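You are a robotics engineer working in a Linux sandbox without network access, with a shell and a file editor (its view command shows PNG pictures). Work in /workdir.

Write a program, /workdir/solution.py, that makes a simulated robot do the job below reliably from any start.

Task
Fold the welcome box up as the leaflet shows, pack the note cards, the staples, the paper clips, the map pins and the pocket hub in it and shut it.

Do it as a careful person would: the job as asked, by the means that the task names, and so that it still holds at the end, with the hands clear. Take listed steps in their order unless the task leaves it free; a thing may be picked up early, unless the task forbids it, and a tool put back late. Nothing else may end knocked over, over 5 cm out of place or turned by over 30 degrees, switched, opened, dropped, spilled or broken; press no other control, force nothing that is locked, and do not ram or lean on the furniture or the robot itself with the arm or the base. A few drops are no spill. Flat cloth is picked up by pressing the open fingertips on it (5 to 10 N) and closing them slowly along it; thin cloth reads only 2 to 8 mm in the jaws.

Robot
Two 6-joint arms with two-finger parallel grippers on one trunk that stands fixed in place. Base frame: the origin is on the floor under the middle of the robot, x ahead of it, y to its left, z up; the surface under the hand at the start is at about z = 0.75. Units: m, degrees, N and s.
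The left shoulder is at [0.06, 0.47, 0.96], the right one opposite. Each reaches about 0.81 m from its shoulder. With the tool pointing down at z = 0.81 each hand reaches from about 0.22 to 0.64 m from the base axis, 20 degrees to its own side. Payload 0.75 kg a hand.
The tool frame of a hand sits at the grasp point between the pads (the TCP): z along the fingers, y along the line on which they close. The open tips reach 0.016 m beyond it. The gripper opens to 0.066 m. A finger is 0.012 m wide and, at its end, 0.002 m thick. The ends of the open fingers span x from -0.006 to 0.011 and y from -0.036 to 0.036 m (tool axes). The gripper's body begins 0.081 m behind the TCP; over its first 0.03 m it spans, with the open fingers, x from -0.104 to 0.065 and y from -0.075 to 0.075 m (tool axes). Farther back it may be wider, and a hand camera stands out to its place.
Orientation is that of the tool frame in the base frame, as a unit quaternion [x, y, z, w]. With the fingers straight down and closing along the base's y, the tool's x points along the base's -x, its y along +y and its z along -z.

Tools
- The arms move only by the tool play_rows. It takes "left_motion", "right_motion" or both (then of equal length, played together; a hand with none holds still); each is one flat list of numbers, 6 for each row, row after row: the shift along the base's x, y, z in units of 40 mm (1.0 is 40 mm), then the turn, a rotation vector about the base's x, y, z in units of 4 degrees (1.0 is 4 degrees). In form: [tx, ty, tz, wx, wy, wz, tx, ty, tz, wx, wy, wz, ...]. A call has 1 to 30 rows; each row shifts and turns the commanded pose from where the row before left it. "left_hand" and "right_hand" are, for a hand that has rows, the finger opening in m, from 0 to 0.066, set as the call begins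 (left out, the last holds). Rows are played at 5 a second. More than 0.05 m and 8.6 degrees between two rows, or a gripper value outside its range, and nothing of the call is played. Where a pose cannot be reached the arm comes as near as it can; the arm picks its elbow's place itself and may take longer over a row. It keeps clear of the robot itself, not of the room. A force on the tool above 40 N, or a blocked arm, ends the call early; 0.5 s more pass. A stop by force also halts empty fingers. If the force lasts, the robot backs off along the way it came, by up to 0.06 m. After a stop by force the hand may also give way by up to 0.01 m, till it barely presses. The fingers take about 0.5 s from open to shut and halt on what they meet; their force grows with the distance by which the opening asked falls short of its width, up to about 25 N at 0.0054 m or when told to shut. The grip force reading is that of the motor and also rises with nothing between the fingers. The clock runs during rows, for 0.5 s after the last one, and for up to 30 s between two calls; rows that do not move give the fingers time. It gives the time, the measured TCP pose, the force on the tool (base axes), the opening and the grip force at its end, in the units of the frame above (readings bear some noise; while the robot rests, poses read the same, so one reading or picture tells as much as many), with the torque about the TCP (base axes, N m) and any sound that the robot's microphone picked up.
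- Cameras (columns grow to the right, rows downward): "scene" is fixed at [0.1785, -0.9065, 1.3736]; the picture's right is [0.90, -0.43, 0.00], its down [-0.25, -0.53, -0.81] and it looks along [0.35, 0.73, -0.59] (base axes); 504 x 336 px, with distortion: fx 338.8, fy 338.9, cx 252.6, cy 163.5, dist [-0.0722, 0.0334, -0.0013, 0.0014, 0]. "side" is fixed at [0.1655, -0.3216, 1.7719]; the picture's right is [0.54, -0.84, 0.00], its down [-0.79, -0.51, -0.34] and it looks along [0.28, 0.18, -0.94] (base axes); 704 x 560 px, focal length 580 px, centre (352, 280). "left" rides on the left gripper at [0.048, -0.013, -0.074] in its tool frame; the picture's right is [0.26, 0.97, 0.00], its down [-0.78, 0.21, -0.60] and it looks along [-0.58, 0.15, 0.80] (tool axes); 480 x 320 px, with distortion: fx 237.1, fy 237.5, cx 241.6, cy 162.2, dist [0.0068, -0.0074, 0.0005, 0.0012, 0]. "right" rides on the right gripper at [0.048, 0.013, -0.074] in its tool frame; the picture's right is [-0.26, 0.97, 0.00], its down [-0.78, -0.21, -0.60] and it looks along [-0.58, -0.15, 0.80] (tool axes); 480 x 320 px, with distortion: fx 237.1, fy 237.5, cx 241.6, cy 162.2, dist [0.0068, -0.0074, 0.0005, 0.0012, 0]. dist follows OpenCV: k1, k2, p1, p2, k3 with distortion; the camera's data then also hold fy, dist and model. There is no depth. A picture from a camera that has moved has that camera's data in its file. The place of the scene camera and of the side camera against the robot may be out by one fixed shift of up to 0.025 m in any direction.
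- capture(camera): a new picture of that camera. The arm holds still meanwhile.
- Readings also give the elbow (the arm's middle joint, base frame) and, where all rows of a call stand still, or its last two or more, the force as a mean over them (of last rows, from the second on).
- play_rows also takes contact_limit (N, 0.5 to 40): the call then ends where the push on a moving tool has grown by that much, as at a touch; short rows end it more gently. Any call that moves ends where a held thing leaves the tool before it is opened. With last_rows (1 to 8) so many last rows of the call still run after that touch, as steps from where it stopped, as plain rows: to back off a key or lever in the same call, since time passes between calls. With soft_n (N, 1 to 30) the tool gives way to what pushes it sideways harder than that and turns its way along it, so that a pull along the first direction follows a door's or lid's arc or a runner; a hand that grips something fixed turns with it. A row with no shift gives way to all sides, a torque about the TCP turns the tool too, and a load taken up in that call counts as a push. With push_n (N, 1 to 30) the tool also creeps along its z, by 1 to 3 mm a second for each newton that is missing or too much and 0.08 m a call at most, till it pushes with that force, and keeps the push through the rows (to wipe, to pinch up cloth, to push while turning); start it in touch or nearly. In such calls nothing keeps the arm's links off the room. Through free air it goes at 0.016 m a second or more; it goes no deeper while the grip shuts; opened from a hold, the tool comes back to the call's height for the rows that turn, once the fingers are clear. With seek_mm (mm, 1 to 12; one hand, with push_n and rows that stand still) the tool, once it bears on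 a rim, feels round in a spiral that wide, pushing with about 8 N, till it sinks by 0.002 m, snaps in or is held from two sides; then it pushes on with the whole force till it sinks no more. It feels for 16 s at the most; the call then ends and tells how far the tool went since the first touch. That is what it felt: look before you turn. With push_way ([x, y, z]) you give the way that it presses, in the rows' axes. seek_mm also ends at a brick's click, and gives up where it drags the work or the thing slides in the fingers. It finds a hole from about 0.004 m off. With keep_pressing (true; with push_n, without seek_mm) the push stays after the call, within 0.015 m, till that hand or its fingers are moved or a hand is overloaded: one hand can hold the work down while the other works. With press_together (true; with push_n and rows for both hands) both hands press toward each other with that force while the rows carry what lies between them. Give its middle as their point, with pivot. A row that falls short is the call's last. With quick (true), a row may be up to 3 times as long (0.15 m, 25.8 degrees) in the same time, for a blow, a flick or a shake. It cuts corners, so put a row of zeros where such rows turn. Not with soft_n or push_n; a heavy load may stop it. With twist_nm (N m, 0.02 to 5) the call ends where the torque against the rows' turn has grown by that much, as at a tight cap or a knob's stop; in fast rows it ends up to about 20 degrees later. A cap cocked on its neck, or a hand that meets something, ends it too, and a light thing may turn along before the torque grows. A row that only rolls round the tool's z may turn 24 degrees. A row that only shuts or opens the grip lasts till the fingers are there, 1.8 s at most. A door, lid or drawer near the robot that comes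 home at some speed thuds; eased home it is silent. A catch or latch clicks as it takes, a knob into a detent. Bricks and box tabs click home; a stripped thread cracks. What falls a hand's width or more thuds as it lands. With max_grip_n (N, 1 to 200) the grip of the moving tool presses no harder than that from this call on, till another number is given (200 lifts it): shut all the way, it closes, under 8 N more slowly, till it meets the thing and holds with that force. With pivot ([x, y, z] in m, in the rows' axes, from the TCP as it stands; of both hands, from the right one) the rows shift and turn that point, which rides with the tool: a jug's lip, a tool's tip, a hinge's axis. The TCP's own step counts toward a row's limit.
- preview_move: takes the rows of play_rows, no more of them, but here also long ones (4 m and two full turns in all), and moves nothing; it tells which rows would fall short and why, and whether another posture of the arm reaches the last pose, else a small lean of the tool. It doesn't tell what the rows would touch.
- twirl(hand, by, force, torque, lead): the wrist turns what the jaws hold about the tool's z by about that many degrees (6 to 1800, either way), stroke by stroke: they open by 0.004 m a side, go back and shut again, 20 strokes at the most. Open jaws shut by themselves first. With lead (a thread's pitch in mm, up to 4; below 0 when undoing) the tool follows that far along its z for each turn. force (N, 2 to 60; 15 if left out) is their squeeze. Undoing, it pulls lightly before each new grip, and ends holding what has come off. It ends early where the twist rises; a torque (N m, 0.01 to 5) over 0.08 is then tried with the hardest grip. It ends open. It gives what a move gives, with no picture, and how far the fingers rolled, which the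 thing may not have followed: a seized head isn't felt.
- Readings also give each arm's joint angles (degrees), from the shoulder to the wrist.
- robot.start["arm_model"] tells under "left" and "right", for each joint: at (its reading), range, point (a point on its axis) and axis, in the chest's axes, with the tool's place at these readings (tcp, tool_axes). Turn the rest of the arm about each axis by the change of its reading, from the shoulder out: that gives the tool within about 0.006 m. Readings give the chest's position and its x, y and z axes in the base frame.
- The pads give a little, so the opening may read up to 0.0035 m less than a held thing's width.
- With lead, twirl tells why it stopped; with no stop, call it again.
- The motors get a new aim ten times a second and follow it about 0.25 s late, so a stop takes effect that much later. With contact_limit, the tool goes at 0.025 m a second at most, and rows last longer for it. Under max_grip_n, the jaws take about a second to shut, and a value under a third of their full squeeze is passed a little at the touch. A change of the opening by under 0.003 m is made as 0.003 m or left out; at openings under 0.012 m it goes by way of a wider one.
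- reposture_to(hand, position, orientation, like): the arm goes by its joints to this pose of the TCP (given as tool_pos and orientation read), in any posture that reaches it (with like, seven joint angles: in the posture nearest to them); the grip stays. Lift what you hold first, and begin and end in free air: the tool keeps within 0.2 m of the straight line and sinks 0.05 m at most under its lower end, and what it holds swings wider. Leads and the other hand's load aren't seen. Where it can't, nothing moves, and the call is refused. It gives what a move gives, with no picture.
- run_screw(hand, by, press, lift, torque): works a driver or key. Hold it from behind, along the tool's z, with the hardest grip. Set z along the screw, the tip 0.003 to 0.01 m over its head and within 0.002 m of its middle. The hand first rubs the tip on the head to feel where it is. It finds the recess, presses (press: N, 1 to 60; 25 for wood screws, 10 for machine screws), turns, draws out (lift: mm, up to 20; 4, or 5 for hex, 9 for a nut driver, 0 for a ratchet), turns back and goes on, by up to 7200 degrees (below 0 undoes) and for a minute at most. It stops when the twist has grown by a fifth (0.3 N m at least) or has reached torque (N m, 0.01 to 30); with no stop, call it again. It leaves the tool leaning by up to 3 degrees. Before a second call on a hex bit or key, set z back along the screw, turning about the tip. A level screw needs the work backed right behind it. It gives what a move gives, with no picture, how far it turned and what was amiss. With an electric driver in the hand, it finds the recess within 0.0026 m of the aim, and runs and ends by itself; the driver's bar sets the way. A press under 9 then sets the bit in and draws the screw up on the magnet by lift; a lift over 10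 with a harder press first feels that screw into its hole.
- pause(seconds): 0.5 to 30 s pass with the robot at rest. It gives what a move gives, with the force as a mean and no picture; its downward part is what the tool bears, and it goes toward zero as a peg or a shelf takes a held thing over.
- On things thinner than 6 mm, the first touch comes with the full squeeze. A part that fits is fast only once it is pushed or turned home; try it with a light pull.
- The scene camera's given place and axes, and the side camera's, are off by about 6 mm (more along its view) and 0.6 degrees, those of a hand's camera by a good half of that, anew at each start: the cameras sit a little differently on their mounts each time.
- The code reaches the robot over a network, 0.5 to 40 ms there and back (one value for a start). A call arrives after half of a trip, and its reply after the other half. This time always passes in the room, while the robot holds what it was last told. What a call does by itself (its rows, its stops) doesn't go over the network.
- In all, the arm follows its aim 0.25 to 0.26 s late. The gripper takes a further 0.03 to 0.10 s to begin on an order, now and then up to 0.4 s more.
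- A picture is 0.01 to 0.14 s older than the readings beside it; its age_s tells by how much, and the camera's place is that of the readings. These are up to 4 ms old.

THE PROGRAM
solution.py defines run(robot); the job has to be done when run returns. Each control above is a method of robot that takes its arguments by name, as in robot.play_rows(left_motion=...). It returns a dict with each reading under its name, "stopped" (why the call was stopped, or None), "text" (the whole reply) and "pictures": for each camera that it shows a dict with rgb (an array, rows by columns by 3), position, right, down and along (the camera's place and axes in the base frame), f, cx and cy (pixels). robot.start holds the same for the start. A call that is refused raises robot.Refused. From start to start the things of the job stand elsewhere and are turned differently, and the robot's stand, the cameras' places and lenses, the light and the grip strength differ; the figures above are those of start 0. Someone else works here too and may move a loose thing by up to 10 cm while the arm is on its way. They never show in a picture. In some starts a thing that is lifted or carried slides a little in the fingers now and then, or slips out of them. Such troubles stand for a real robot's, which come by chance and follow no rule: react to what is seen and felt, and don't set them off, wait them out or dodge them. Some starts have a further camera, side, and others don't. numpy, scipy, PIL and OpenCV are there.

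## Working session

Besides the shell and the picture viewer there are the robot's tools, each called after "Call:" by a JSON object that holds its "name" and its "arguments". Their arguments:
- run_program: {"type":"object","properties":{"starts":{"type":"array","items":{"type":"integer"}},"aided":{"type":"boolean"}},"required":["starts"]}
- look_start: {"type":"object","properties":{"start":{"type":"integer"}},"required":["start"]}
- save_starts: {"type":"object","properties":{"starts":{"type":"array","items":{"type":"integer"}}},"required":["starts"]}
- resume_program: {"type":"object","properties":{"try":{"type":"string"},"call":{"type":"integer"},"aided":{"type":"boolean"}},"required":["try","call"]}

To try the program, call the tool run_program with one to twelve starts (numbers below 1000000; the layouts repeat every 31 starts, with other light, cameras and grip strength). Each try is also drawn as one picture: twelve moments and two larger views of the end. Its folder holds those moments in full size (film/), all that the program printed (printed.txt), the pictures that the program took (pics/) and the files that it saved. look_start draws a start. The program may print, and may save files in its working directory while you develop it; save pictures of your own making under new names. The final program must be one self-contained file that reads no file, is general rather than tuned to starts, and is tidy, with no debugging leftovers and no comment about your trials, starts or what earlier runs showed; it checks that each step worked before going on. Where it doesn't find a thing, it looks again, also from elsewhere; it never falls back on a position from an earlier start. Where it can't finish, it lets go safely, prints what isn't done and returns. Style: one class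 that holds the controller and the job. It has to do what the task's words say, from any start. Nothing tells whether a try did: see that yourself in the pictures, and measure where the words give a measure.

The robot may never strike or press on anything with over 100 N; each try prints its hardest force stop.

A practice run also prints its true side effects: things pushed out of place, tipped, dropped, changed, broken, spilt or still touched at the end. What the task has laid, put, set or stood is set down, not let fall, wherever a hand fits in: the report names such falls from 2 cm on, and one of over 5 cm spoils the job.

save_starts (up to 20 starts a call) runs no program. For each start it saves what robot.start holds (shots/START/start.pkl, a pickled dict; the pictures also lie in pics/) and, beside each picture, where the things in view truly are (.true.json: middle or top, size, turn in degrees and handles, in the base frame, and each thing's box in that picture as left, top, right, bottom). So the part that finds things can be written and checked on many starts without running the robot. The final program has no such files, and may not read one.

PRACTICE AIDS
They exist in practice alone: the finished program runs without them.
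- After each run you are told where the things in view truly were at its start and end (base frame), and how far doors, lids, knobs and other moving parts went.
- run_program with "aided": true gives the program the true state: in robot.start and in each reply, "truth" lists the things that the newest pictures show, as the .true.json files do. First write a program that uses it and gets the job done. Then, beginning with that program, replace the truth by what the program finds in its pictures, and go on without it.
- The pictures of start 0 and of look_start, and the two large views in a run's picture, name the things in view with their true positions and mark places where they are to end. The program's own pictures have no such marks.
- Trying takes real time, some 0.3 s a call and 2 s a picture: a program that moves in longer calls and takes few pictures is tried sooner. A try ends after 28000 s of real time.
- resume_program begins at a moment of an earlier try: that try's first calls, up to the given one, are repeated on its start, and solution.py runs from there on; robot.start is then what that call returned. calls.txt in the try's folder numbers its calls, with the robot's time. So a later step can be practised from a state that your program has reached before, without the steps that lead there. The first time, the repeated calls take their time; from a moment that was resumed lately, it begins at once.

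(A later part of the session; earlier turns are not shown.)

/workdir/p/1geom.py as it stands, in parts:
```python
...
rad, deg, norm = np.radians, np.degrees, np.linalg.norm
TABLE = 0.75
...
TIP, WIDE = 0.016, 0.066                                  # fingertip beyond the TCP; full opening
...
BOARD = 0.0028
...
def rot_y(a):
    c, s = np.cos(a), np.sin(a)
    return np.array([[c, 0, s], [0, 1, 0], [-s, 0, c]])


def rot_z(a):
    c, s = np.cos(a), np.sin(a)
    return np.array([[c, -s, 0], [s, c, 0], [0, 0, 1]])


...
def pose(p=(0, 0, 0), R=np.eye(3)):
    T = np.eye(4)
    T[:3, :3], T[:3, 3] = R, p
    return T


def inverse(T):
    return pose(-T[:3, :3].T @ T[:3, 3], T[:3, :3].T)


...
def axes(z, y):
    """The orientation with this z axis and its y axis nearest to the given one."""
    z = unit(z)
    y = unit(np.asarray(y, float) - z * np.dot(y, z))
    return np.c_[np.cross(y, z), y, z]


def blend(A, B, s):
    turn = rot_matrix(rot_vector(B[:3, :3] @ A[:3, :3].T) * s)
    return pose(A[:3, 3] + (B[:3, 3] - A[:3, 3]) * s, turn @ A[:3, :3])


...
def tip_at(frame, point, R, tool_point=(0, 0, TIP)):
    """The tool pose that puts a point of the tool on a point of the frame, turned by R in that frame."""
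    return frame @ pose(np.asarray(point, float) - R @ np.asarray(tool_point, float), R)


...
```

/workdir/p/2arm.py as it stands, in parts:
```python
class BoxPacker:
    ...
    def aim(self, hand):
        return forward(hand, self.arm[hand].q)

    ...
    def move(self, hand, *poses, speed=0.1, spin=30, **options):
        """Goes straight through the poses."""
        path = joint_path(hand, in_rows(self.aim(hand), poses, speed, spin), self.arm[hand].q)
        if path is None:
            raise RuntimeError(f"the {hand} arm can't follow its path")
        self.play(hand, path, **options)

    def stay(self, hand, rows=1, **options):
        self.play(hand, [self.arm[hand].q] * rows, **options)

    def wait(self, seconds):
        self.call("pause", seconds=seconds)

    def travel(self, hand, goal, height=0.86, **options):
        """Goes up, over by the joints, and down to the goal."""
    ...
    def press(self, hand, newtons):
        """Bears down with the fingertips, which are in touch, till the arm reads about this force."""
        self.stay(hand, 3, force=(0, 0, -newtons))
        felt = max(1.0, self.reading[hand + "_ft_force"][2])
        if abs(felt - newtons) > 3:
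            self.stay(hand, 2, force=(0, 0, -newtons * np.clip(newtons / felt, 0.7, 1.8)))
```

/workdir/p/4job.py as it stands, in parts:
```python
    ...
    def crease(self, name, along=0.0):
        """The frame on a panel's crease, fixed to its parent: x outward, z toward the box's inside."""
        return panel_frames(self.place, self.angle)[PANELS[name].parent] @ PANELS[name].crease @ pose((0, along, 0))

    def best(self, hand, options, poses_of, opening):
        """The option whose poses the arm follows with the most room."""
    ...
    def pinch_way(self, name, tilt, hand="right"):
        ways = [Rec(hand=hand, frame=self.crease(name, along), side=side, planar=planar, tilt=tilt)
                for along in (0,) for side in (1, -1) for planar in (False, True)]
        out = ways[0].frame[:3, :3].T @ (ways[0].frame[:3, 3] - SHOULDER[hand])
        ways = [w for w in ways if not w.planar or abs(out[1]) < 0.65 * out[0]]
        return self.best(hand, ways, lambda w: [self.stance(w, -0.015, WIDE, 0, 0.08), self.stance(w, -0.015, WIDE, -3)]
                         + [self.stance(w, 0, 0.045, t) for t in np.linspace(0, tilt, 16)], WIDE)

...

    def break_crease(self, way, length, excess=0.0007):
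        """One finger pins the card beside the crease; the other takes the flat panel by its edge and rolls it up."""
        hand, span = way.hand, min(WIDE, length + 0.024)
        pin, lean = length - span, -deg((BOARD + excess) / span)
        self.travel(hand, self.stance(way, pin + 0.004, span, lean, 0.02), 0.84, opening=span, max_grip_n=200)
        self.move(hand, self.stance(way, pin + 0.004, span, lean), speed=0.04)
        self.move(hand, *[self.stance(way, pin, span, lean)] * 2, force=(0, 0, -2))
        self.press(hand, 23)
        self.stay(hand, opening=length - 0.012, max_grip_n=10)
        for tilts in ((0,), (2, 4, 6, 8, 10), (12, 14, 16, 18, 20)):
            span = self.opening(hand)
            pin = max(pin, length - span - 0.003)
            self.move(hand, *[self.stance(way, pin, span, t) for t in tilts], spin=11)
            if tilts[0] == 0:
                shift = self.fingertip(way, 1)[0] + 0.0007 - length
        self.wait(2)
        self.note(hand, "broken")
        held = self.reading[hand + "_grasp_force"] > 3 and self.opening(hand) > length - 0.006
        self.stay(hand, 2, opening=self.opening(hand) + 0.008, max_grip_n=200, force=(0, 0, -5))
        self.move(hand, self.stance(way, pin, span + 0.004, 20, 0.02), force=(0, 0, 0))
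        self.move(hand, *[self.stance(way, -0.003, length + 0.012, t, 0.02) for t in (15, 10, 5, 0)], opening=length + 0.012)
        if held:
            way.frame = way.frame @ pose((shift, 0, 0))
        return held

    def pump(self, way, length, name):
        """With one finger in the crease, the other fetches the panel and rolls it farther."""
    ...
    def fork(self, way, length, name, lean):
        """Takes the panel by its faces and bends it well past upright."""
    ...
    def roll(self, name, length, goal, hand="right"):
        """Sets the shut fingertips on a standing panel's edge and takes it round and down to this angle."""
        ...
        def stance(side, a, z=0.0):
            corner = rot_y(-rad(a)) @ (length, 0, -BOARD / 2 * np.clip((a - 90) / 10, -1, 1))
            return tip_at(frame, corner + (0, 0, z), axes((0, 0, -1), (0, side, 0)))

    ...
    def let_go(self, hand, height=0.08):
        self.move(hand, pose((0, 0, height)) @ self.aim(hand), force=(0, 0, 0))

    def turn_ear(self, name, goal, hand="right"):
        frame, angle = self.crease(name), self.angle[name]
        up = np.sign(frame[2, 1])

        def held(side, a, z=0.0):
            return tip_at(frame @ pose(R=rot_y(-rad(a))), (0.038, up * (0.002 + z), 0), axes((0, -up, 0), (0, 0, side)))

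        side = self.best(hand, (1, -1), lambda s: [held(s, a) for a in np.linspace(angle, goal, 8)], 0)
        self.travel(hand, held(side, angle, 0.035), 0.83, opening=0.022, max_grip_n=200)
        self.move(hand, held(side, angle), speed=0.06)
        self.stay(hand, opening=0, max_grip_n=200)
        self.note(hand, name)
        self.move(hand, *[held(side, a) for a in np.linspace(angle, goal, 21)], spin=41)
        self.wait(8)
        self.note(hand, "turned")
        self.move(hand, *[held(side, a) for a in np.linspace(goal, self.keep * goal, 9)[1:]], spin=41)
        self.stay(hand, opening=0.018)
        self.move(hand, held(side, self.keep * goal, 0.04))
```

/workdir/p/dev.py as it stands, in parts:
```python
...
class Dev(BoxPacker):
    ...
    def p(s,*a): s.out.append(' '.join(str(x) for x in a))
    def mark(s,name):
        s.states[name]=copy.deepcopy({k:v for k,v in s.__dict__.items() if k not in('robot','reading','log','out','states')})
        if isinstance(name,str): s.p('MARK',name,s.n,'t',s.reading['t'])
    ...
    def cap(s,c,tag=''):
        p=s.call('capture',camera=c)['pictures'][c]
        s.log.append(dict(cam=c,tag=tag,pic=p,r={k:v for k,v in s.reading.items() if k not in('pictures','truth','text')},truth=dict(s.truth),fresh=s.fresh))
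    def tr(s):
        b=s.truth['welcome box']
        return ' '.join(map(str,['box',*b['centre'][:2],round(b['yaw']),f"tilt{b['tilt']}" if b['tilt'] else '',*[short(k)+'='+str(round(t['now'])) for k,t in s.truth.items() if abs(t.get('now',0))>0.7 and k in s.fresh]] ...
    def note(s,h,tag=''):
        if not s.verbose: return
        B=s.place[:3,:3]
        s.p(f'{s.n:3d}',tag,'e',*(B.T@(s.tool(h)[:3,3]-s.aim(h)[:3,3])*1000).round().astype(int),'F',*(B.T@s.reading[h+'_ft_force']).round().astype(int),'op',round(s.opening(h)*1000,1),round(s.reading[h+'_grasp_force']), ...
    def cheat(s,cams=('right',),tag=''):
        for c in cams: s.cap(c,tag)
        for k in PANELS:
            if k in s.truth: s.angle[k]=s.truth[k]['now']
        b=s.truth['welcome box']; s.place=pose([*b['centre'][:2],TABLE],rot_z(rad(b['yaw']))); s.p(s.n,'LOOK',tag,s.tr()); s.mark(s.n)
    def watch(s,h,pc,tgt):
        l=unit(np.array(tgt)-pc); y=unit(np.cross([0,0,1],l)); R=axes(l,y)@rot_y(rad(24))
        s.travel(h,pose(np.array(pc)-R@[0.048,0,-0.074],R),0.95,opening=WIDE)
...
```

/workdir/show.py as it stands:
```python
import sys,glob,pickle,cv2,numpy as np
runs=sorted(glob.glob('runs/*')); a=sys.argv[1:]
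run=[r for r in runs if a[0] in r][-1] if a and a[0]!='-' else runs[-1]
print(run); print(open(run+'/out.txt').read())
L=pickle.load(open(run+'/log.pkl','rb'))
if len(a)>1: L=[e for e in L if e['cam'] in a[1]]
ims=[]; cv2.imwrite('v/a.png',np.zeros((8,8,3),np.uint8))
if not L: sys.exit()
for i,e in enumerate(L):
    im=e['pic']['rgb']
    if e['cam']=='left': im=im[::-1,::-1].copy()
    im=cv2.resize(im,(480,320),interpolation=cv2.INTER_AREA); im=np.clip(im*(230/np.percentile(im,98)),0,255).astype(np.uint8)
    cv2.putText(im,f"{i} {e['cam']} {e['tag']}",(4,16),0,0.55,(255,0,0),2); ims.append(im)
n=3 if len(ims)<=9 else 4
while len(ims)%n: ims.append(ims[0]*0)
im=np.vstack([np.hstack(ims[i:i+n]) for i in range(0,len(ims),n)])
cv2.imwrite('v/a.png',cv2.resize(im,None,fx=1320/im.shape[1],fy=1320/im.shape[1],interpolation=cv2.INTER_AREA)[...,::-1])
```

Call:
{"name": "resume_program", "arguments": {"try": "027_start29", "call": 162, "aided": true}}

```text
start 29: the program ran to its end; ended at 425 s after 29 calls; force stops 0; side effects: none; picture: runs/029_start29/film.png
truly, at the start (base frame, m): welcome box middle [0.407, -0.18, 0.751], turned 160.0 degrees; note cards middle [0.367, 0.118, 0.763], turned 119.0 degrees; welcome box inside top [0.406, -0.181, 0.753], turned 160.0 degrees; staples middle [0.456, 0.13, 0.762], turned -156.0 degrees; paper clips middle [0.426, 0.189, 0.764], turned -151.0 degrees; map pins middle [0.545, 0.169, 0.764], turned -158.0 degrees; pocket hub middle [0.514, 0.229, 0.762], turned -152.0 degrees; welcome box right front ear middle [0.326, -0.036, 0.751], turned to -0.0 degrees (shut 90.0, open 0.0); welcome box right side middle [0.289, -0.137, 0.751], turned to 0.0 degrees (shut 90.0, open 0.0); welcome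 box right back ear middle [0.253, -0.235, 0.751], turned to 0.0 degrees (shut 90.0, open 0.0); welcome box front wall middle [0.443, -0.08, 0.751], turned to -0.0 degrees (shut 90.0, open 0.0); goods tray middle [0.455, 0.161, 0.754], turned 116.0 degrees; welcome box wall top middle [0.452, -0.055, 0.751], turned to -0.0 degrees (shut 90.0, open 0.0); welcome box inner wall middle [0.462, -0.029, 0.751], turned to -0.0 degrees (shut 90.0, open 0.0); welcome box back wall middle [0.37, -0.279, 0.751], turned to -0.0 degrees (shut 90.0, open 0.0); welcome box right lid wing middle [0.226, -0.337, 0.751], turned to 0.0 degrees (shut 90.0, open 0.0)
truly, at the end (base frame, m): welcome box middle [0.433, -0.188, 0.752], turned 165.0 degrees; note cards middle [0.367, 0.118, 0.763], turned 119.0 degrees; welcome box inside top [0.433, -0.19, 0.753], turned 165.0 degrees; staples middle [0.456, 0.13, 0.762], turned -156.0 degrees; paper clips middle [0.426, 0.189, 0.764], turned -151.0 degrees; map pins middle [0.545, 0.169, 0.764], turned -158.0 degrees; pocket hub middle [0.514, 0.229, 0.762], turned -152.0 degrees; welcome box right front ear middle [0.382, -0.076, 0.777], turned to 54.7 degrees (shut 90.0, open 0.0); welcome box front wall middle [0.461, -0.086, 0.752], turned to 0.7 degrees (shut 90.0, open 0.0); welcome box right side middle [0.334, -0.161, 0.776], turned to 87.2 degrees (shut 90.0, open 0.0); welcome box wall top middle [0.468, -0.06, 0.752], turned to 0.0 degrees (shut 90.0, open 0.0); welcome box inner wall middle [0.475, -0.034, 0.752], turned to -0.0 degrees (shut 90.0, open 0.0); welcome box right back ear middle [0.337, -0.249, 0.777], turned to 76.4 degrees (shut 90.0, open 0.0); welcome box left front ear middle [0.565, -0.113, 0.775], turned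 to -9.7 degrees (shut 90.0, open 0.0); welcome box left side middle [0.532, -0.215, 0.776], turned to 86.5 degrees (shut 90.0, open 0.0); goods tray middle [0.455, 0.161, 0.754], turned 116.0 degrees
truly, parts that move: welcome box right front ear turns from 90 (shut) to 0 (open) degrees: -0 at the start, -14.1 to 94 on the way, 54.7 at the end; welcome box right side turns from 90 (shut) to 0 (open) degrees: 0 at the start, 0 to 92.4 on the way, 87.2 at the end; welcome box right back ear turns from 90 (shut) to 0 (open) degrees: 0 at the start, -13 to 138.4 on the way, 76.4 at the end; welcome box front wall turns from 90 (shut) to 0 (open) degrees: -0 at the start, -0 to 1 on the way, 0.7 at the end; welcome box wall top turns from 90 (shut) to 0 (open) degrees: -0 at the start, -0 to -0 on the way, 0 at the end; welcome box inner wall turns from 90 (shut) to 0 (open) degrees: -0 at the start, -0 to -0 on the way, -0 at the end; welcome box back wall turns from 90 (shut) to 0 (open) degrees: -0 at the start, -0.9 to 0.1 on the way, -0.1 at the end; welcome box right lid wing turns from 90 (shut) to 0 (open) degrees: 0 at the start, 0 to 0.7 on the way, 0.7 at the end
```

```bash
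cd /workdir && python3 show.py
```

```text
runs/029_start29
165 left back ear e -1 2 -2 F -1 0 3 op 1.7 33 box 0.413 -0.217 161  rfe=-13 ls=87 lbe=-9 lf=103
167 turned e 0 0 -1 F 3 1 2 op 1.7 33 box 0.436 -0.209 150  rfe=-13 rs=88 ls=87 lbe=140 lfe=-10
171 LOOK  box 0.438 -0.208 150  rfe=-13 rs=88 rbe=-13 ls=87 lbe=79 lfe=-10
174 right back ear e 0 1 -3 F -1 -1 4 op 1.7 33 box 0.438 -0.208 150  rfe=-13 rs=88 rbe=-13 lbe=79 lf=103
177 turned e 0 2 -3 F 1 4 2 op 1.7 33 box 0.428 -0.181 163  rfe=-13 rs=89 rbe=138 lbe=79
181 LOOK  box 0.43 -0.179 163  rfe=-13 rs=88 rbe=76 lbe=79
184 right front ear e -8 -4 11 F 0 7 14 op 1.7 33 box 0.437 -0.183 161  rfe=-14 rs=87 rbe=76 ls=87 lfe=-10
187 turned e -7 -3 9 F -4 -3 7 op 6.8 33 box 0.349 -0.205 128  rfe=94 rs=92 rbe=76 ls=86 lfe=-10
191 LOOK  box 0.433 -0.188 165  rfe=55 rs=87 rbe=76 ls=86 lfe=-10
Traceback (most recent call last):
  File "solution.py", line 584, in run
    try: job(d)
         ~~~^^^
  File "solution.py", line 591, in job
    d.turn_ear(name,152); d.cheat(('right',))
    ~~~~~~~~~~^^^^^^^^^^
  File "solution.py", line 524, in turn_ear
    side = self.best(hand, (1, -1), lambda s: [held(s, a) for a in np.linspace(angle, goal, 8)], 0)
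  File "solution.py", line 369, in best
    raise RuntimeError(f"the {hand} hand can't get there")
RuntimeError: the right hand can't get there

real 91 calls 191
```

```bash
cd /workdir
python3 - <<'E'
s=open('p/4job.py').read()
s=s.replace('''        self.move(hand, *[held(side, a) for a in np.linspace(angle, goal, 21)], spin=41)
''','''        self.move(hand, *[held(side, a) for a in np.linspace(angle, 90, 14)], spin=41)
        self.note(hand, "90")
        self.move(hand, *[held(side, a) for a in np.linspace(90, goal, 14)], force=(0, 0, -7))
''').replace("self.keep * goal, 9)[1:]], spin=41)","self.keep * goal, 9)[1:]], spin=41, force=(0, 0, 0))")
s+='''
    def shift_box(self, name, point, goal, hand="right"):
        """Takes a standing wall near its top and slides the box to a new place."""
        frame = self.crease(name, point) @ pose(R=rot_y(-rad(self.angle[name])))

        def held(side, s, z=0.0):
            T = tip_at(frame, (0.022 + z, 0, 0), axes((-1, 0, 0), (0, 0, side)))
            return blend(self.place, goal, s) @ inverse(self.place) @ T

        side = self.best(hand, (1, -1), lambda o: [held(o, s) for s in np.linspace(0, 1, 5)], 0)
        self.travel(hand, held(side, 0, 0.04), 0.84, opening=0.026, max_grip_n=200)
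        self.move(hand, held(side, 0), speed=0.06)
        self.stay(hand, opening=0)
        self.move(hand, *[held(side, s) for s in np.linspace(0, 1, 6)[1:]], speed=0.06, spin=15)
        self.stay(hand, opening=0.02)
        self.move(hand, held(side, 1, 0.045))
        self.place = goal
'''
open('p/4job.py','w').write(s)
E
cat > p/x.py <<'E'
STATE=('027_start29','left side')
def job(d):
    d.shift_box('right side',0,pose((0.40,-0.30,TABLE),rot_z(rad(178)))); d.cheat()
    for name in ('left back ear','right back ear','right front ear','left front ear'):
        d.turn_ear(name,152); d.cheat(('right',))
    d.watch('left',np.array([0.25,0.04,0.9]),np.array([0.40,-0.2,0.77])); d.cheat(('left',)); d.mark('ears')
    name='inner wall'; L=.0471
    way=d.pinch_way('wall top',40); L=.054; d.p(name,way.side,way.planar)
    ok=d.break_crease(way,L); d.cap('left'); d.p(ok)
    for i in range(3): d.angle['wall top']=d.truth[name]['now']+d.truth['wall top']['now']; d.pump(way,L,'wall top')
    d.angle['wall top']=d.truth[name]['now']+d.truth['wall top']['now']; d.fork(way,L,'wall top',12); d.cheat(('left','right')); d.mark('top')
E
./mk
```

```text
(no output)
```

Call:
{"name": "resume_program", "arguments": {"try": "027_start29", "call": 162, "aided": true}}

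```text
start 29: the program ran to its end; ended at 578 s after 98 calls; force stops 0; side effects: none; picture: runs/030_start29/film.png
truly, at the start (base frame, m): welcome box middle [0.407, -0.18, 0.751], turned 160.0 degrees; note cards middle [0.367, 0.118, 0.763], turned 119.0 degrees; welcome box inside top [0.406, -0.181, 0.753], turned 160.0 degrees; staples middle [0.456, 0.13, 0.762], turned -156.0 degrees; paper clips middle [0.426, 0.189, 0.764], turned -151.0 degrees; map pins middle [0.545, 0.169, 0.764], turned -158.0 degrees; pocket hub middle [0.514, 0.229, 0.762], turned -152.0 degrees; welcome box right front ear middle [0.326, -0.036, 0.751], turned to -0.0 degrees (shut 90.0, open 0.0); welcome box right side middle [0.289, -0.137, 0.751], turned to 0.0 degrees (shut 90.0, open 0.0); welcome box right back ear middle [0.253, -0.235, 0.751], turned to 0.0 degrees (shut 90.0, open 0.0); welcome box front wall middle [0.443, -0.08, 0.751], turned to -0.0 degrees (shut 90.0, open 0.0); goods tray middle [0.455, 0.161, 0.754], turned 116.0 degrees; welcome box wall top middle [0.452, -0.055, 0.751], turned to -0.0 degrees (shut 90.0, open 0.0); welcome box inner wall middle [0.462, -0.029, 0.751], turned to -0.0 degrees (shut 90.0, open 0.0); welcome box back wall middle [0.37, -0.279, 0.751], turned to -0.0 degrees (shut 90.0, open 0.0); welcome box right lid wing middle [0.226, -0.337, 0.751], turned to 0.0 degrees (shut 90.0, open 0.0)
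truly, at the end (base frame, m): welcome box middle [0.378, -0.324, 0.752], turned 169.0 degrees; note cards middle [0.367, 0.118, 0.763], turned 119.0 degrees; welcome box inside top [0.378, -0.326, 0.753], turned 169.0 degrees; staples middle [0.456, 0.13, 0.762], turned -156.0 degrees; paper clips middle [0.426, 0.189, 0.764], turned -151.0 degrees; map pins middle [0.545, 0.169, 0.764], turned -158.0 degrees; pocket hub middle [0.514, 0.229, 0.762], turned -152.0 degrees; welcome box inner wall middle [0.409, -0.167, 0.752], turned to -0.0 degrees (shut 90.0, open 0.0); welcome box wall top middle [0.404, -0.194, 0.752], turned to -0.0 degrees (shut 90.0, open 0.0); welcome box front wall middle [0.399, -0.221, 0.752], turned to 0.0 degrees (shut 90.0, open 0.0); welcome box left front ear middle [0.467, -0.257, 0.777], turned to 80.4 degrees (shut 90.0, open 0.0); welcome box right front ear middle [0.322, -0.224, 0.776], turned to 70.9 degrees (shut 90.0, open 0.0); welcome box left side middle [0.479, -0.344, 0.776], turned to 86.9 degrees (shut 90.0, open 0.0); welcome box right side middle [0.278, -0.304, 0.776], turned to 88.2 degrees (shut 90.0, open 0.0); welcome box left back ear middle [0.437, -0.422, 0.777], turned to 77.8 degrees (shut 90.0, open 0.0); welcome box right back ear middle [0.287, -0.392, 0.776], turned to 78.2 degrees (shut 90.0, open 0.0)
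truly, parts that move: welcome box right front ear turns from 90 (shut) to 0 (open) degrees: -0 at the start, -12.8 to 132.8 on the way, 70.9 at the end; welcome box right side turns from 90 (shut) to 0 (open) degrees: 0 at the start, 0 to 89.1 on the way, 88.2 at the end; welcome box right back ear turns from 90 (shut) to 0 (open) degrees: 0 at the start, -13.1 to 139.7 on the way, 78.2 at the end; welcome box front wall turns from 90 (shut) to 0 (open) degrees: -0 at the start, -0.1 to 0.5 on the way, 0 at the end; welcome box wall top turns from 90 (shut) to 0 (open) degrees: -0 at the start, -0 to 14.4 on the way, -0 at the end; welcome box inner wall turns from 90 (shut) to 0 (open) degrees: -0 at the start, -0.3 to 13.9 on the way, -0 at the end; welcome box back wall turns from 90 (shut) to 0 (open) degrees: -0 at the start, -0.7 to 0.2 on the way, -0 at the end; welcome box right lid wing turns from 90 (shut) to 0 (open) degrees: 0 at the start, 0 to 0.7 on the way, 0.7 at the end
```

```bash
cd /workdir && python3 show.py - left
```

```text
runs/030_start29
169 LOOK  box 0.399 -0.3 178  rfe=-13 rs=87 rbe=-13 ls=87
172 left back ear e 0 2 -3 F -1 -1 1 op 1.7 32 box 0.399 -0.3 178  ls=87 lbe=-10 lf=103
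173 90 e 0 1 -2 F 2 1 -1 op 1.7 33 box 0.419 -0.283 166  rfe=-13 rs=87 rbe=-13 ls=87 lbe=78 lfe=-10
175 turned e 1 0 -3 F 2 2 5 op 2.0 33 box 0.419 -0.282 165  rfe=-13 rs=87 ls=87 lbe=139 lfe=-10
179 LOOK  box 0.421 -0.283 166  rfe=-13 rs=87 rbe=-13 ls=87 lbe=78 lfe=-10
182 right back ear e -1 1 -2 F 0 0 6 op 1.7 33 box 0.422 -0.283 166  rfe=-13 rs=87 rbe=-13 lbe=78 lf=103
183 90 e -1 1 -2 F 2 2 1 op 1.7 33 box 0.407 -0.262 177  rfe=-13 rs=88 rbe=78 ls=87 lbe=78
185 turned e -1 0 -2 F -2 -1 5 op 2.0 34 box 0.406 -0.261 178  rfe=-13 rs=89 rbe=140 lbe=78
189 LOOK  box 0.406 -0.26 178  rfe=-13 rs=88 rbe=78 lbe=78
192 right front ear e 0 0 -3 F 0 1 2 op 1.7 33 box 0.407 -0.26 178  rfe=-13 rs=88 rbe=78 ls=87 lfe=-10
193 90 e 0 0 -2 F -2 -3 -2 op 1.7 33 box 0.375 -0.288 159  rfe=70 rs=88 rbe=78 ls=87 lfe=-10
195 turned e -1 0 -3 F -3 -3 4 op 2.0 34 box 0.374 -0.289 159  rfe=133 rs=89 rbe=78 ls=87 lfe=-10
199 LOOK  box 0.374 -0.289 159  rfe=71 rs=88 rbe=78 ls=87 lfe=-10
202 left front ear e -2 1 -2 F 0 0 3 op 1.7 33 box 0.375 -0.289 159  rfe=71 ls=86 lbe=78 lfe=-10
203 90 e 0 -1 -2 F -3 -5 -2 op 1.7 33 box 0.382 -0.308 168  rfe=71 rs=88 ls=87 lbe=78 lfe=80
205 turned e 1 0 -2 F 3 1 4 op 1.7 33 box 0.381 -0.309 169  rfe=71 rs=88 ls=88 lbe=78 lfe=142
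209 LOOK  box 0.382 -0.31 168  rfe=71 rs=88 ls=87 lbe=78 lfe=80
212 LOOK  box 0.382 -0.31 168  rfe=71 rs=88 ls=87 lbe=78 lfe=80
MARK ears 212 t 471.3
inner wall 1 False
222 broken e 0 2 0 F -5 -6 21 op 59.5 8 box 0.382 -0.312 169  rfe=71 rs=88 rbe=78 wt=14 iw=14 ls=87 lbe=78 lfe=80
True
230 closed [-4.6083 -1.4953  1.2   ] e -1 1 0 F 1 0 20 op 54.7 9 box 0.381 -0.314 169  rfe=71 rs=88 rbe=78 ls=87 lbe=78 lfe=80
233 tilted [-3.2505 -2.1752  2.1819] e -2 2 0 F 1 2 22 op 36.4 0 box 0.382 -0.312 169  rfe=71 rs=88 rbe=78 ls=87 lbe=78 lfe=80
235 back e -2 1 0 F 0 2 18 op 66.0 0 box 0.382 -0.312 169  rfe=71 rs=88 rbe=78 ls=87 lbe=78 lfe=80
237 closed [-2.5881 -2.5547  1.2443] e -2 -1 0 F -3 -5 13 op 54.7 9 box 0.382 -0.312 169  rfe=71 rs=88 rbe=78 ls=87 lbe=78 lfe=80
240 tilted [ 0.3984 -1.8337  2.0013] e -2 2 -3 F -2 -2 16 op 36.0 0 box 0.381 -0.314 169  rfe=71 rs=88 rbe=78 ls=87 lbe=78 lfe=80
242 back e 0 -2 0 F 2 1 18 op 66.0 0 box 0.381 -0.314 169  rfe=71 rs=88 rbe=78 ls=87 lbe=78 lfe=80
244 closed [-0.604   0.3903  1.126 ] e 1 -1 0 F 0 -3 12 op 50.7 9 box 0.381 -0.314 169  rfe=71 rs=88 rbe=78 ls=87 lbe=78 lfe=80
247 tilted [-0.7509 -0.4012  1.8858] e 0 -1 0 F 0 0 19 op 36.7 0 box 0.381 -0.314 169  rfe=71 rs=88 rbe=78 ls=87 lbe=78 lfe=80
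249 back e 0 -1 0 F 1 1 17 op 65.3 0 box 0.381 -0.314 169  rfe=71 rs=88 rbe=78 ls=87 lbe=78 lfe=80
252 closed e -2 -1 -2 F -3 -4 -2 op 0.0 17 box 0.378 -0.324 169  rfe=71 rs=88 rbe=78 ls=87 lbe=78 lfe=80
253 forked e -2 -1 -2 F -3 -4 -1 op 0.0 17 box 0.378 -0.324 169  rfe=71 rs=88 rbe=78 ls=87 lbe=78 lfe=80
255 bent e -1 0 -2 F -1 -1 1 op 0.0 17 box 0.378 -0.324 169  rfe=71 rs=88 rbe=78 ls=87 lbe=78 lfe=80
256 back e 0 0 -3 F 2 3 1 op 0.0 17 box 0.378 -0.324 169  rfe=71 rs=88 rbe=78 ls=87 lbe=78 lfe=80
260 LOOK  box 0.378 -0.324 169  rfe=71 rs=88 rbe=78 ls=87 lbe=78 lfe=80
MARK top 260 t 578.3
real 243 calls 260
```

```bash
cd /workdir
python3 - <<'E'
s=open('p/4job.py').read()
s=s.replace("def break_crease(self, way, length, excess=0.0007):","def break_crease(self, way, length, top=20, excess=0.0007):")
s=s.replace("((0,), (2, 4, 6, 8, 10), (12, 14, 16, 18, 20))","[[0]] + np.array_split(np.arange(2, top + 1, 2), top // 10)")
s=s.replace("span + 0.004, 20, 0.02)","span + 0.004, top, 0.02)").replace("for t in (15, 10, 5, 0)]","for t in np.linspace(top, 0, 6)[1:]]")
open('p/4job.py','w').write(s)
s=open('p/dev.py').read()
s=s.replace("and k in s.fresh]","and k in s.fresh and s.shown(k,t)]")
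s=s.replace("    def tr(s):","""    def shown(s,k,t):
        last=s.__dict__.setdefault('last',{}); new=abs(last.get(k,0)-t['now'])>1.2
        if new: last[k]=t['now']
        return new
    def tr(s):""").replace("abs(t.get('now',0))>0.7","'now' in t")
open('p/dev.py','w').write(s)
E
cat > p/x.py <<'E'
STATE=('030_start29','ears')
def job(d):
    name='inner wall'
    def tot(): d.angle['wall top']=d.truth[name]['now']+d.truth['wall top']['now']
    way=d.pinch_way('wall top',40); L=.054; d.p(name,way.side,way.planar)
    ok=d.break_crease(way,L,36); d.cap('left'); d.p(ok)
    for i in range(3): tot(); d.pump(way,L,'wall top')
    tot(); d.fork(way,L,'wall top',12); d.cheat(('left','right')); d.mark('top')
    tot(); d.roll('wall top',L,160); d.cheat(('left','right'))
E
./mk
```

```text
(no output)
```

Call:
{"name": "resume_program", "arguments": {"try": "030_start29", "call": 212, "aided": true}}

```text
start 29: the program ran to its end; ended at 603 s after 60 calls; force stops 0; side effects: none; picture: runs/031_start29/film.png
truly, at the start (base frame, m): welcome box middle [0.407, -0.18, 0.751], turned 160.0 degrees; note cards middle [0.367, 0.118, 0.763], turned 119.0 degrees; welcome box inside top [0.406, -0.181, 0.753], turned 160.0 degrees; staples middle [0.456, 0.13, 0.762], turned -156.0 degrees; paper clips middle [0.426, 0.189, 0.764], turned -151.0 degrees; map pins middle [0.545, 0.169, 0.764], turned -158.0 degrees; pocket hub middle [0.514, 0.229, 0.762], turned -152.0 degrees; welcome box right front ear middle [0.326, -0.036, 0.751], turned to -0.0 degrees (shut 90.0, open 0.0); welcome box right side middle [0.289, -0.137, 0.751], turned to 0.0 degrees (shut 90.0, open 0.0); welcome box right back ear middle [0.253, -0.235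, 0.751], turned to 0.0 degrees (shut 90.0, open 0.0); welcome box front wall middle [0.443, -0.08, 0.751], turned to -0.0 degrees (shut 90.0, open 0.0); goods tray middle [0.455, 0.161, 0.754], turned 116.0 degrees; welcome box wall top middle [0.452, -0.055, 0.751], turned to -0.0 degrees (shut 90.0, open 0.0); welcome box inner wall middle [0.462, -0.029, 0.751], turned to -0.0 degrees (shut 90.0, open 0.0); welcome box back wall middle [0.37, -0.279, 0.751], turned to -0.0 degrees (shut 90.0, open 0.0); welcome box right lid wing middle [0.226, -0.337, 0.751], turned to 0.0 degrees (shut 90.0, open 0.0)
truly, at the end (base frame, m): welcome box middle [0.352, -0.401, 0.752], turned 166.0 degrees; note cards middle [0.367, 0.118, 0.763], turned 119.0 degrees; welcome box inside top [0.351, -0.402, 0.753], turned 166.0 degrees; staples middle [0.456, 0.13, 0.762], turned -156.0 degrees; paper clips middle [0.426, 0.189, 0.764], turned -151.0 degrees; map pins middle [0.545, 0.169, 0.764], turned -158.0 degrees; pocket hub middle [0.514, 0.229, 0.762], turned -152.0 degrees; welcome box inner wall middle [0.389, -0.251, 0.769], turned to 28.3 degrees (shut 90.0, open 0.0); welcome box wall top middle [0.384, -0.272, 0.752], turned to 14.3 degrees (shut 90.0, open 0.0); welcome box front wall middle [0.377, -0.298, 0.752], turned to -1.2 degrees (shut 90.0, open 0.0); welcome box right front ear middle [0.3, -0.298, 0.777], turned to 70.9 degrees (shut 90.0, open 0.0); welcome box left front ear middle [0.444, -0.338, 0.778], turned to 80.4 degrees (shut 90.0, open 0.0); welcome box right side middle [0.252, -0.376, 0.776], turned to 88.2 degrees (shut 90.0, open 0.0); welcome box left side middle [0.451, -0.426, 0.776], turned to 86.8 degrees (shut 90.0, open 0.0);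 goods tray middle [0.455, 0.161, 0.754], turned 116.0 degrees; welcome box right back ear middle [0.258, -0.464, 0.776], turned to 78.2 degrees (shut 90.0, open 0.0)
truly, parts that move: welcome box right front ear turns from 90 (shut) to 0 (open) degrees: -0 at the start, -12.8 to 132.8 on the way, 70.9 at the end; welcome box right side turns from 90 (shut) to 0 (open) degrees: 0 at the start, 0 to 89.1 on the way, 88.2 at the end; welcome box right back ear turns from 90 (shut) to 0 (open) degrees: 0 at the start, -13.1 to 139.7 on the way, 78.2 at the end; welcome box front wall turns from 90 (shut) to 0 (open) degrees: -0 at the start, -3.9 to 6.1 on the way, -1.2 at the end; welcome box wall top turns from 90 (shut) to 0 (open) degrees: -0 at the start, -0 to 55.3 on the way, 14.3 at the end; welcome box inner wall turns from 90 (shut) to 0 (open) degrees: -0 at the start, -1.1 to 72.4 on the way, 28.3 at the end; welcome box back wall turns from 90 (shut) to 0 (open) degrees: -0 at the start, -0.7 to 0.2 on the way, -0 at the end; welcome box right lid wing turns from 90 (shut) to 0 (open) degrees: 0 at the start, 0 to 0.7 on the way, 0.7 at the end
```

```bash
cd /workdir && python3 show.py - left
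```

```text
runs/031_start29
inner wall 1 False
223 broken e 1 3 -1 F -5 -7 24 op 54.1 8 box 0.381 -0.314 169  rfe=71 rs=88 rbe=78 wt=30 iw=14 ls=87 lbe=78 lfe=80
True
230 closed [-2.5182 -1.7874  1.156 ] e -2 1 0 F 0 -3 17 op 50.3 10 box 0.38 -0.316 169  wt=11 iw=-1
233 tilted [-3.2021 -2.3803  2.2765] e -2 1 1 F 1 3 20 op 49.0 9 box 0.38 -0.316 169  wt=35 iw=18
235 back e -3 1 0 F 1 1 15 op 66.0 0 box 0.38 -0.316 169  wt=16 iw=5
237 closed [-1.6567 -2.5082  1.3121] e -2 0 0 F -1 -2 13 op 46.9 10 box 0.381 -0.315 169 
240 tilted [-2.7304 -3.2892  2.4667] e -3 1 1 F 0 0 17 op 45.2 8 box 0.381 -0.315 169  wt=39 iw=25
242 back e -3 0 0 F 0 2 12 op 65.6 0 box 0.381 -0.315 169  wt=19 iw=10
244 closed [-1.1757 -2.3385  1.4078] e -2 0 0 F -3 -5 12 op 44.5 10 box 0.381 -0.314 169 
247 tilted [-0.2109 -2.8967  3.7655] e -3 0 1 F -1 -4 14 op 39.1 9 box 0.381 -0.314 169  wt=37 iw=37
249 back e -3 1 0 F 0 0 10 op 65.6 0 box 0.38 -0.315 169  wt=18 iw=17
252 closed e -1 -1 0 F -4 -5 -1 op 2.4 14 box 0.378 -0.314 168  fw=6 wt=36 iw=34
253 forked e -1 0 0 F -2 -2 0 op 2.0 33 box 0.377 -0.315 168 
255 bent e -2 -1 0 F -1 -1 3 op 1.7 33 box 0.377 -0.32 168  fw=2 wt=55 iw=72
256 back e -1 2 -2 F 2 3 1 op 1.7 33 box 0.375 -0.316 168 tilt1 wt=32 iw=43
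260 LOOK  box 0.375 -0.316 168  wt=30 iw=41
MARK top 260 t 579.0
263 touch e -2 1 -2 F -1 -1 1 op 19.7 0 box 0.375 -0.316 168 
265 pressed e 0 6 -14 F -3 -4 1 op 19.7 0 box 0.368 -0.346 168  fw=0 wt=22 iw=32
266 roll e 1 2 -12 F -3 -4 0 op 20.1 0 box 0.364 -0.363 168 
268 rolled e -1 0 -3 F 0 -3 4 op 19.7 0 box 0.35 -0.405 166 tilt1 fw=-4 wt=6 iw=17
269 rolled 160 e -1 0 -3 F 0 -1 3 op 20.1 0 box 0.35 -0.405 166 tilt1
272 LOOK  box 0.352 -0.401 166  fw=-1 wt=14 iw=28
real 166 calls 272
```

```bash
cd /workdir
python3 - <<'E'
s=open('p/4job.py').read()
s=s.replace('''            corner = rot_y(-rad(a)) @ (length, 0, -BOARD / 2 * np.clip((a - 90) / 10, -1, 1))
''','''            strip = 0.0069 * (name == "wall top")
            corner = rot_y(-rad(a)) @ (length - strip, 0, -BOARD / 2 * np.clip((a - 90) / 10, -1, 1))
            corner += rot_y(-rad(a * 0.45)) @ (strip, 0, 0)
''')
s+='''
    def lock_front(self, hand="right"):
        frame = self.crease("front wall")
        wall, slope = self.angle["front wall"], sum(self.angle[n] for n in ("front wall", "wall top", "inner wall"))

        def stance(side, a, opening, z=0.0):
            f = np.interp(a, (slope, 185, 230, 270), (wall, max(wall, 65), 82, 90))
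            point = sum(rot_y(-rad(b)) @ v for b, v in (
                (f, (0.0479, 0, 0)), ((f + a) / 2, (0.0069, 0, 0)), (a, (0.036, 0, -BOARD / 2))))
            return tip_at(frame, point + (0, 0, z), axes((0, 0, -1), (side, 0, 0)), (0, -side * opening / 2, TIP))

        side = self.best(hand, (1, -1), lambda s: [stance(s, slope, 0.05, 0.02), stance(s, 270, 0.05)], 0)
        self.travel(hand, stance(side, slope, 0.052, 0.02), 0.86, opening=0.052, max_grip_n=200)
        self.move(hand, stance(side, slope, 0.052), speed=0.03)
        for a in (185, 205, 228):
            self.move(hand, stance(side, a, 0.052), speed=0.015, force=(0, 0, -4 - (a - 185) / 10))
            self.note(hand, f"lock {a}"); self.cap('left')
        self.stay(hand, 3, opening=0, max_grip_n=24)
        self.move(hand, *[stance(side, a, w) for a, w in ((230, 0.042), (232, 0.032), (250, 0.02), (270, 0.01))], speed=0.007)
        self.note(hand, "closed"); self.cap('left')
        self.stay(hand, 2, opening=0, max_grip_n=200, force=(0, 0, 0))
        self.wait(3)
        self.note(hand, "squeezed")
        self.stay(hand, 2, opening=0.03)
        self.note(hand, "open")
        self.move(hand, pose((0, 0, 0.07)) @ self.aim(hand))
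'''
open('p/4job.py','w').write(s)
E
cat > p/x.py <<'E'
STATE=('031_start29','top')
def job(d):
    name='inner wall'
    def tot(): d.angle['wall top']=d.truth[name]['now']+d.truth['wall top']['now']
    way=d.pinch_way('wall top',55); L=.054; d.p(name,way.side,way.planar)
    tot(); d.travel('right',d.stance(way,0.025,0,-12,0.07),0.84,opening=0.03)
    d.fork(way,L,'wall top',12); d.cheat(('left','right'))
    tot(); d.roll('wall top',L,180); d.cheat(('left','right'))
    way=d.pinch_way('front wall',52); L=.0535
    d.travel('right',d.stance(way,-0.004,0.064,0,0.07),0.85,opening=0.064)
    for i in range(2): d.angle['front wall']=d.truth['front wall']['now']; d.pump(way,L,'front wall')
    d.let_go('right',0.09); d.cheat(('left','right'))
    d.lock_front(); d.cheat(('left','right'))
E
./mk
```

```text
(no output)
```

Call:
{"name": "resume_program", "arguments": {"try": "031_start29", "call": 260, "aided": true}}

```text
start 29: the program ran to its end; ended at 699 s after 60 calls; force stops 0; side effects: none; picture: runs/032_start29/film.png
truly, at the start (base frame, m): welcome box middle [0.407, -0.18, 0.751], turned 160.0 degrees; note cards middle [0.367, 0.118, 0.763], turned 119.0 degrees; welcome box inside top [0.406, -0.181, 0.753], turned 160.0 degrees; staples middle [0.456, 0.13, 0.762], turned -156.0 degrees; paper clips middle [0.426, 0.189, 0.764], turned -151.0 degrees; map pins middle [0.545, 0.169, 0.764], turned -158.0 degrees; pocket hub middle [0.514, 0.229, 0.762], turned -152.0 degrees; welcome box right front ear middle [0.326, -0.036, 0.751], turned to -0.0 degrees (shut 90.0, open 0.0); welcome box right side middle [0.289, -0.137, 0.751], turned to 0.0 degrees (shut 90.0, open 0.0); welcome box right back ear middle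 [0.253, -0.235, 0.751], turned to 0.0 degrees (shut 90.0, open 0.0); welcome box front wall middle [0.443, -0.08, 0.751], turned to -0.0 degrees (shut 90.0, open 0.0); goods tray middle [0.455, 0.161, 0.754], turned 116.0 degrees; welcome box wall top middle [0.452, -0.055, 0.751], turned to -0.0 degrees (shut 90.0, open 0.0); welcome box inner wall middle [0.462, -0.029, 0.751], turned to -0.0 degrees (shut 90.0, open 0.0); welcome box back wall middle [0.37, -0.279, 0.751], turned to -0.0 degrees (shut 90.0, open 0.0); welcome box right lid wing middle [0.226, -0.337, 0.751], turned to 0.0 degrees (shut 90.0, open 0.0)
truly, at the end (base frame, m): welcome box middle [0.359, -0.372, 0.752], turned 169.0 degrees; note cards middle [0.367, 0.118, 0.763], turned 119.0 degrees; welcome box inside top [0.358, -0.374, 0.753], turned 169.0 degrees; staples middle [0.456, 0.13, 0.762], turned -156.0 degrees; paper clips middle [0.426, 0.189, 0.764], turned -151.0 degrees; map pins middle [0.545, 0.169, 0.764], turned -158.0 degrees; pocket hub middle [0.514, 0.229, 0.762], turned -152.0 degrees; welcome box wall top middle [0.384, -0.246, 0.77], turned to 43.8 degrees (shut 90.0, open 0.0); welcome box inner wall middle [0.38, -0.267, 0.771], turned to 121.8 degrees (shut 90.0, open 0.0); welcome box front wall middle [0.38, -0.27, 0.759], turned to 18.1 degrees (shut 90.0, open 0.0); welcome box left front ear middle [0.449, -0.31, 0.779], turned to 88.3 degrees (shut 90.0, open 0.0); welcome box right front ear middle [0.29, -0.276, 0.786], turned to 85.0 degrees (shut 90.0, open 0.0); welcome box left side middle [0.461, -0.393, 0.775], turned to 82.0 degrees (shut 90.0, open 0.0); welcome box right side middle [0.248, -0.35, 0.773], turned to 62.4 degrees (shut 90.0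, open 0.0); welcome box left back ear middle [0.419, -0.47, 0.779], turned to 77.8 degrees (shut 90.0, open 0.0); welcome box right back ear middle [0.255, -0.436, 0.785], turned to 78.1 degrees (shut 90.0, open 0.0)
truly, parts that move: welcome box right front ear turns from 90 (shut) to 0 (open) degrees: -0 at the start, -0 to 109.3 on the way, 85 at the end; welcome box right side turns from 90 (shut) to 0 (open) degrees: 0 at the start, 0 to 88.3 on the way, 62.4 at the end; welcome box right back ear turns from 90 (shut) to 0 (open) degrees: 0 at the start, 0 to 78.2 on the way, 78.1 at the end; welcome box front wall turns from 90 (shut) to 0 (open) degrees: -0 at the start, -0.2 to 56.3 on the way, 18.1 at the end; welcome box wall top turns from 90 (shut) to 0 (open) degrees: -0 at the start, -0 to 55.3 on the way, 43.8 at the end; welcome box inner wall turns from 90 (shut) to 0 (open) degrees: -0 at the start, -1.1 to 132.1 on the way, 121.8 at the end; welcome box back wall turns from 90 (shut) to 0 (open) degrees: -0 at the start, -0 to -0 on the way, -0 at the end; welcome box right lid wing turns from 90 (shut) to 0 (open) degrees: 0 at the start, 0 to 0 on the way, 0 at the end
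```

```bash
cd /workdir && python3 show.py - left
```

```text
runs/032_start29
inner wall 1 False
264 closed e -2 0 -2 F -1 -5 -3 op 2.0 18 box 0.374 -0.32 168  fw=0 wt=33 iw=45
265 forked e -2 0 -2 F -3 -3 -2 op 1.7 33 box 0.374 -0.32 168 
267 bent e -3 -1 1 F 0 0 5 op 1.7 33 box 0.375 -0.325 168  rfe=78 wt=52 iw=94
268 back e -1 1 -2 F 3 3 2 op 1.7 34 box 0.372 -0.322 168  wt=31 iw=56
272 LOOK  box 0.372 -0.322 168 
275 touch e -2 -1 -1 F -1 -1 1 op 19.7 0 box 0.372 -0.322 168 
277 pressed e -2 -1 -2 F -2 -3 9 op 19.7 0 box 0.372 -0.322 168  wt=26 iw=62
278 roll e -2 2 -4 F 0 0 9 op 19.7 0 box 0.372 -0.322 168  wt=32 iw=88
280 rolled e -1 -1 -2 F 0 -2 5 op 20.1 0 box 0.371 -0.323 168  rfe=82 wt=52 iw=130 lfe=84
281 rolled 180 e -1 -1 -3 F -1 -1 4 op 20.1 0 box 0.371 -0.323 168  rfe=78
284 LOOK  box 0.37 -0.325 168  rfe=76 rs=61 wt=44 iw=119 ls=83
288 closed [-4.14   -2.3026  1.6896] e -2 -1 0 F 0 -2 14 op 58.8 9 box 0.37 -0.324 168 
291 tilted [ 1.0632 -2.0866  2.8838] e -2 0 -3 F -3 -3 10 op 36.7 0 box 0.37 -0.326 168  rfe=78 rs=72 fw=7 wt=38 iw=100
293 back e -1 -2 0 F 1 0 13 op 65.3 0 box 0.369 -0.327 168  fw=5 wt=31 iw=78
295 closed [ 0.0098 -1.4568  1.4889] e -1 -2 0 F 1 -3 10 op 52.0 9 box 0.369 -0.327 168  wt=32
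298 tilted [-2.0317 -1.9226  2.6453] e -2 0 1 F 1 3 21 op 51.0 10 box 0.369 -0.327 168  rfe=109 rs=74 fw=56 wt=41 iw=70
300 back e -2 0 0 F 1 2 15 op 64.9 0 box 0.369 -0.327 168  rfe=78 fw=28 wt=30
303 LOOK  box 0.369 -0.327 168 
306 lock 185 e -2 -1 -4 F -3 -4 0 op 52.0 0 box 0.363 -0.355 168  rfe=89 rs=76 wt=36 iw=98 lfe=89
308 lock 205 e -2 -1 -2 F 0 -2 3 op 52.0 0 box 0.363 -0.356 168  rfe=92 fw=27 wt=39 iw=108 lfe=92
310 lock 228 e -1 -1 -3 F 0 -1 4 op 52.0 0 box 0.362 -0.356 168  wt=44 iw=121
313 closed e -1 -9 3 F 2 -2 12 op 17.3 20 box 0.362 -0.362 168  rfe=78 fw=15 wt=51 iw=132 lfe=84
316 squeezed e -1 -9 3 F 2 0 11 op 16.7 33 box 0.361 -0.362 168 
317 open e -1 -8 1 F 2 1 4 op 29.6 0 box 0.359 -0.37 168 tilt1 fw=8 wt=46 iw=129
320 LOOK  box 0.359 -0.372 169  rfe=85 rs=62 fw=18 wt=44 iw=122 lfe=88
real 145 calls 320
```

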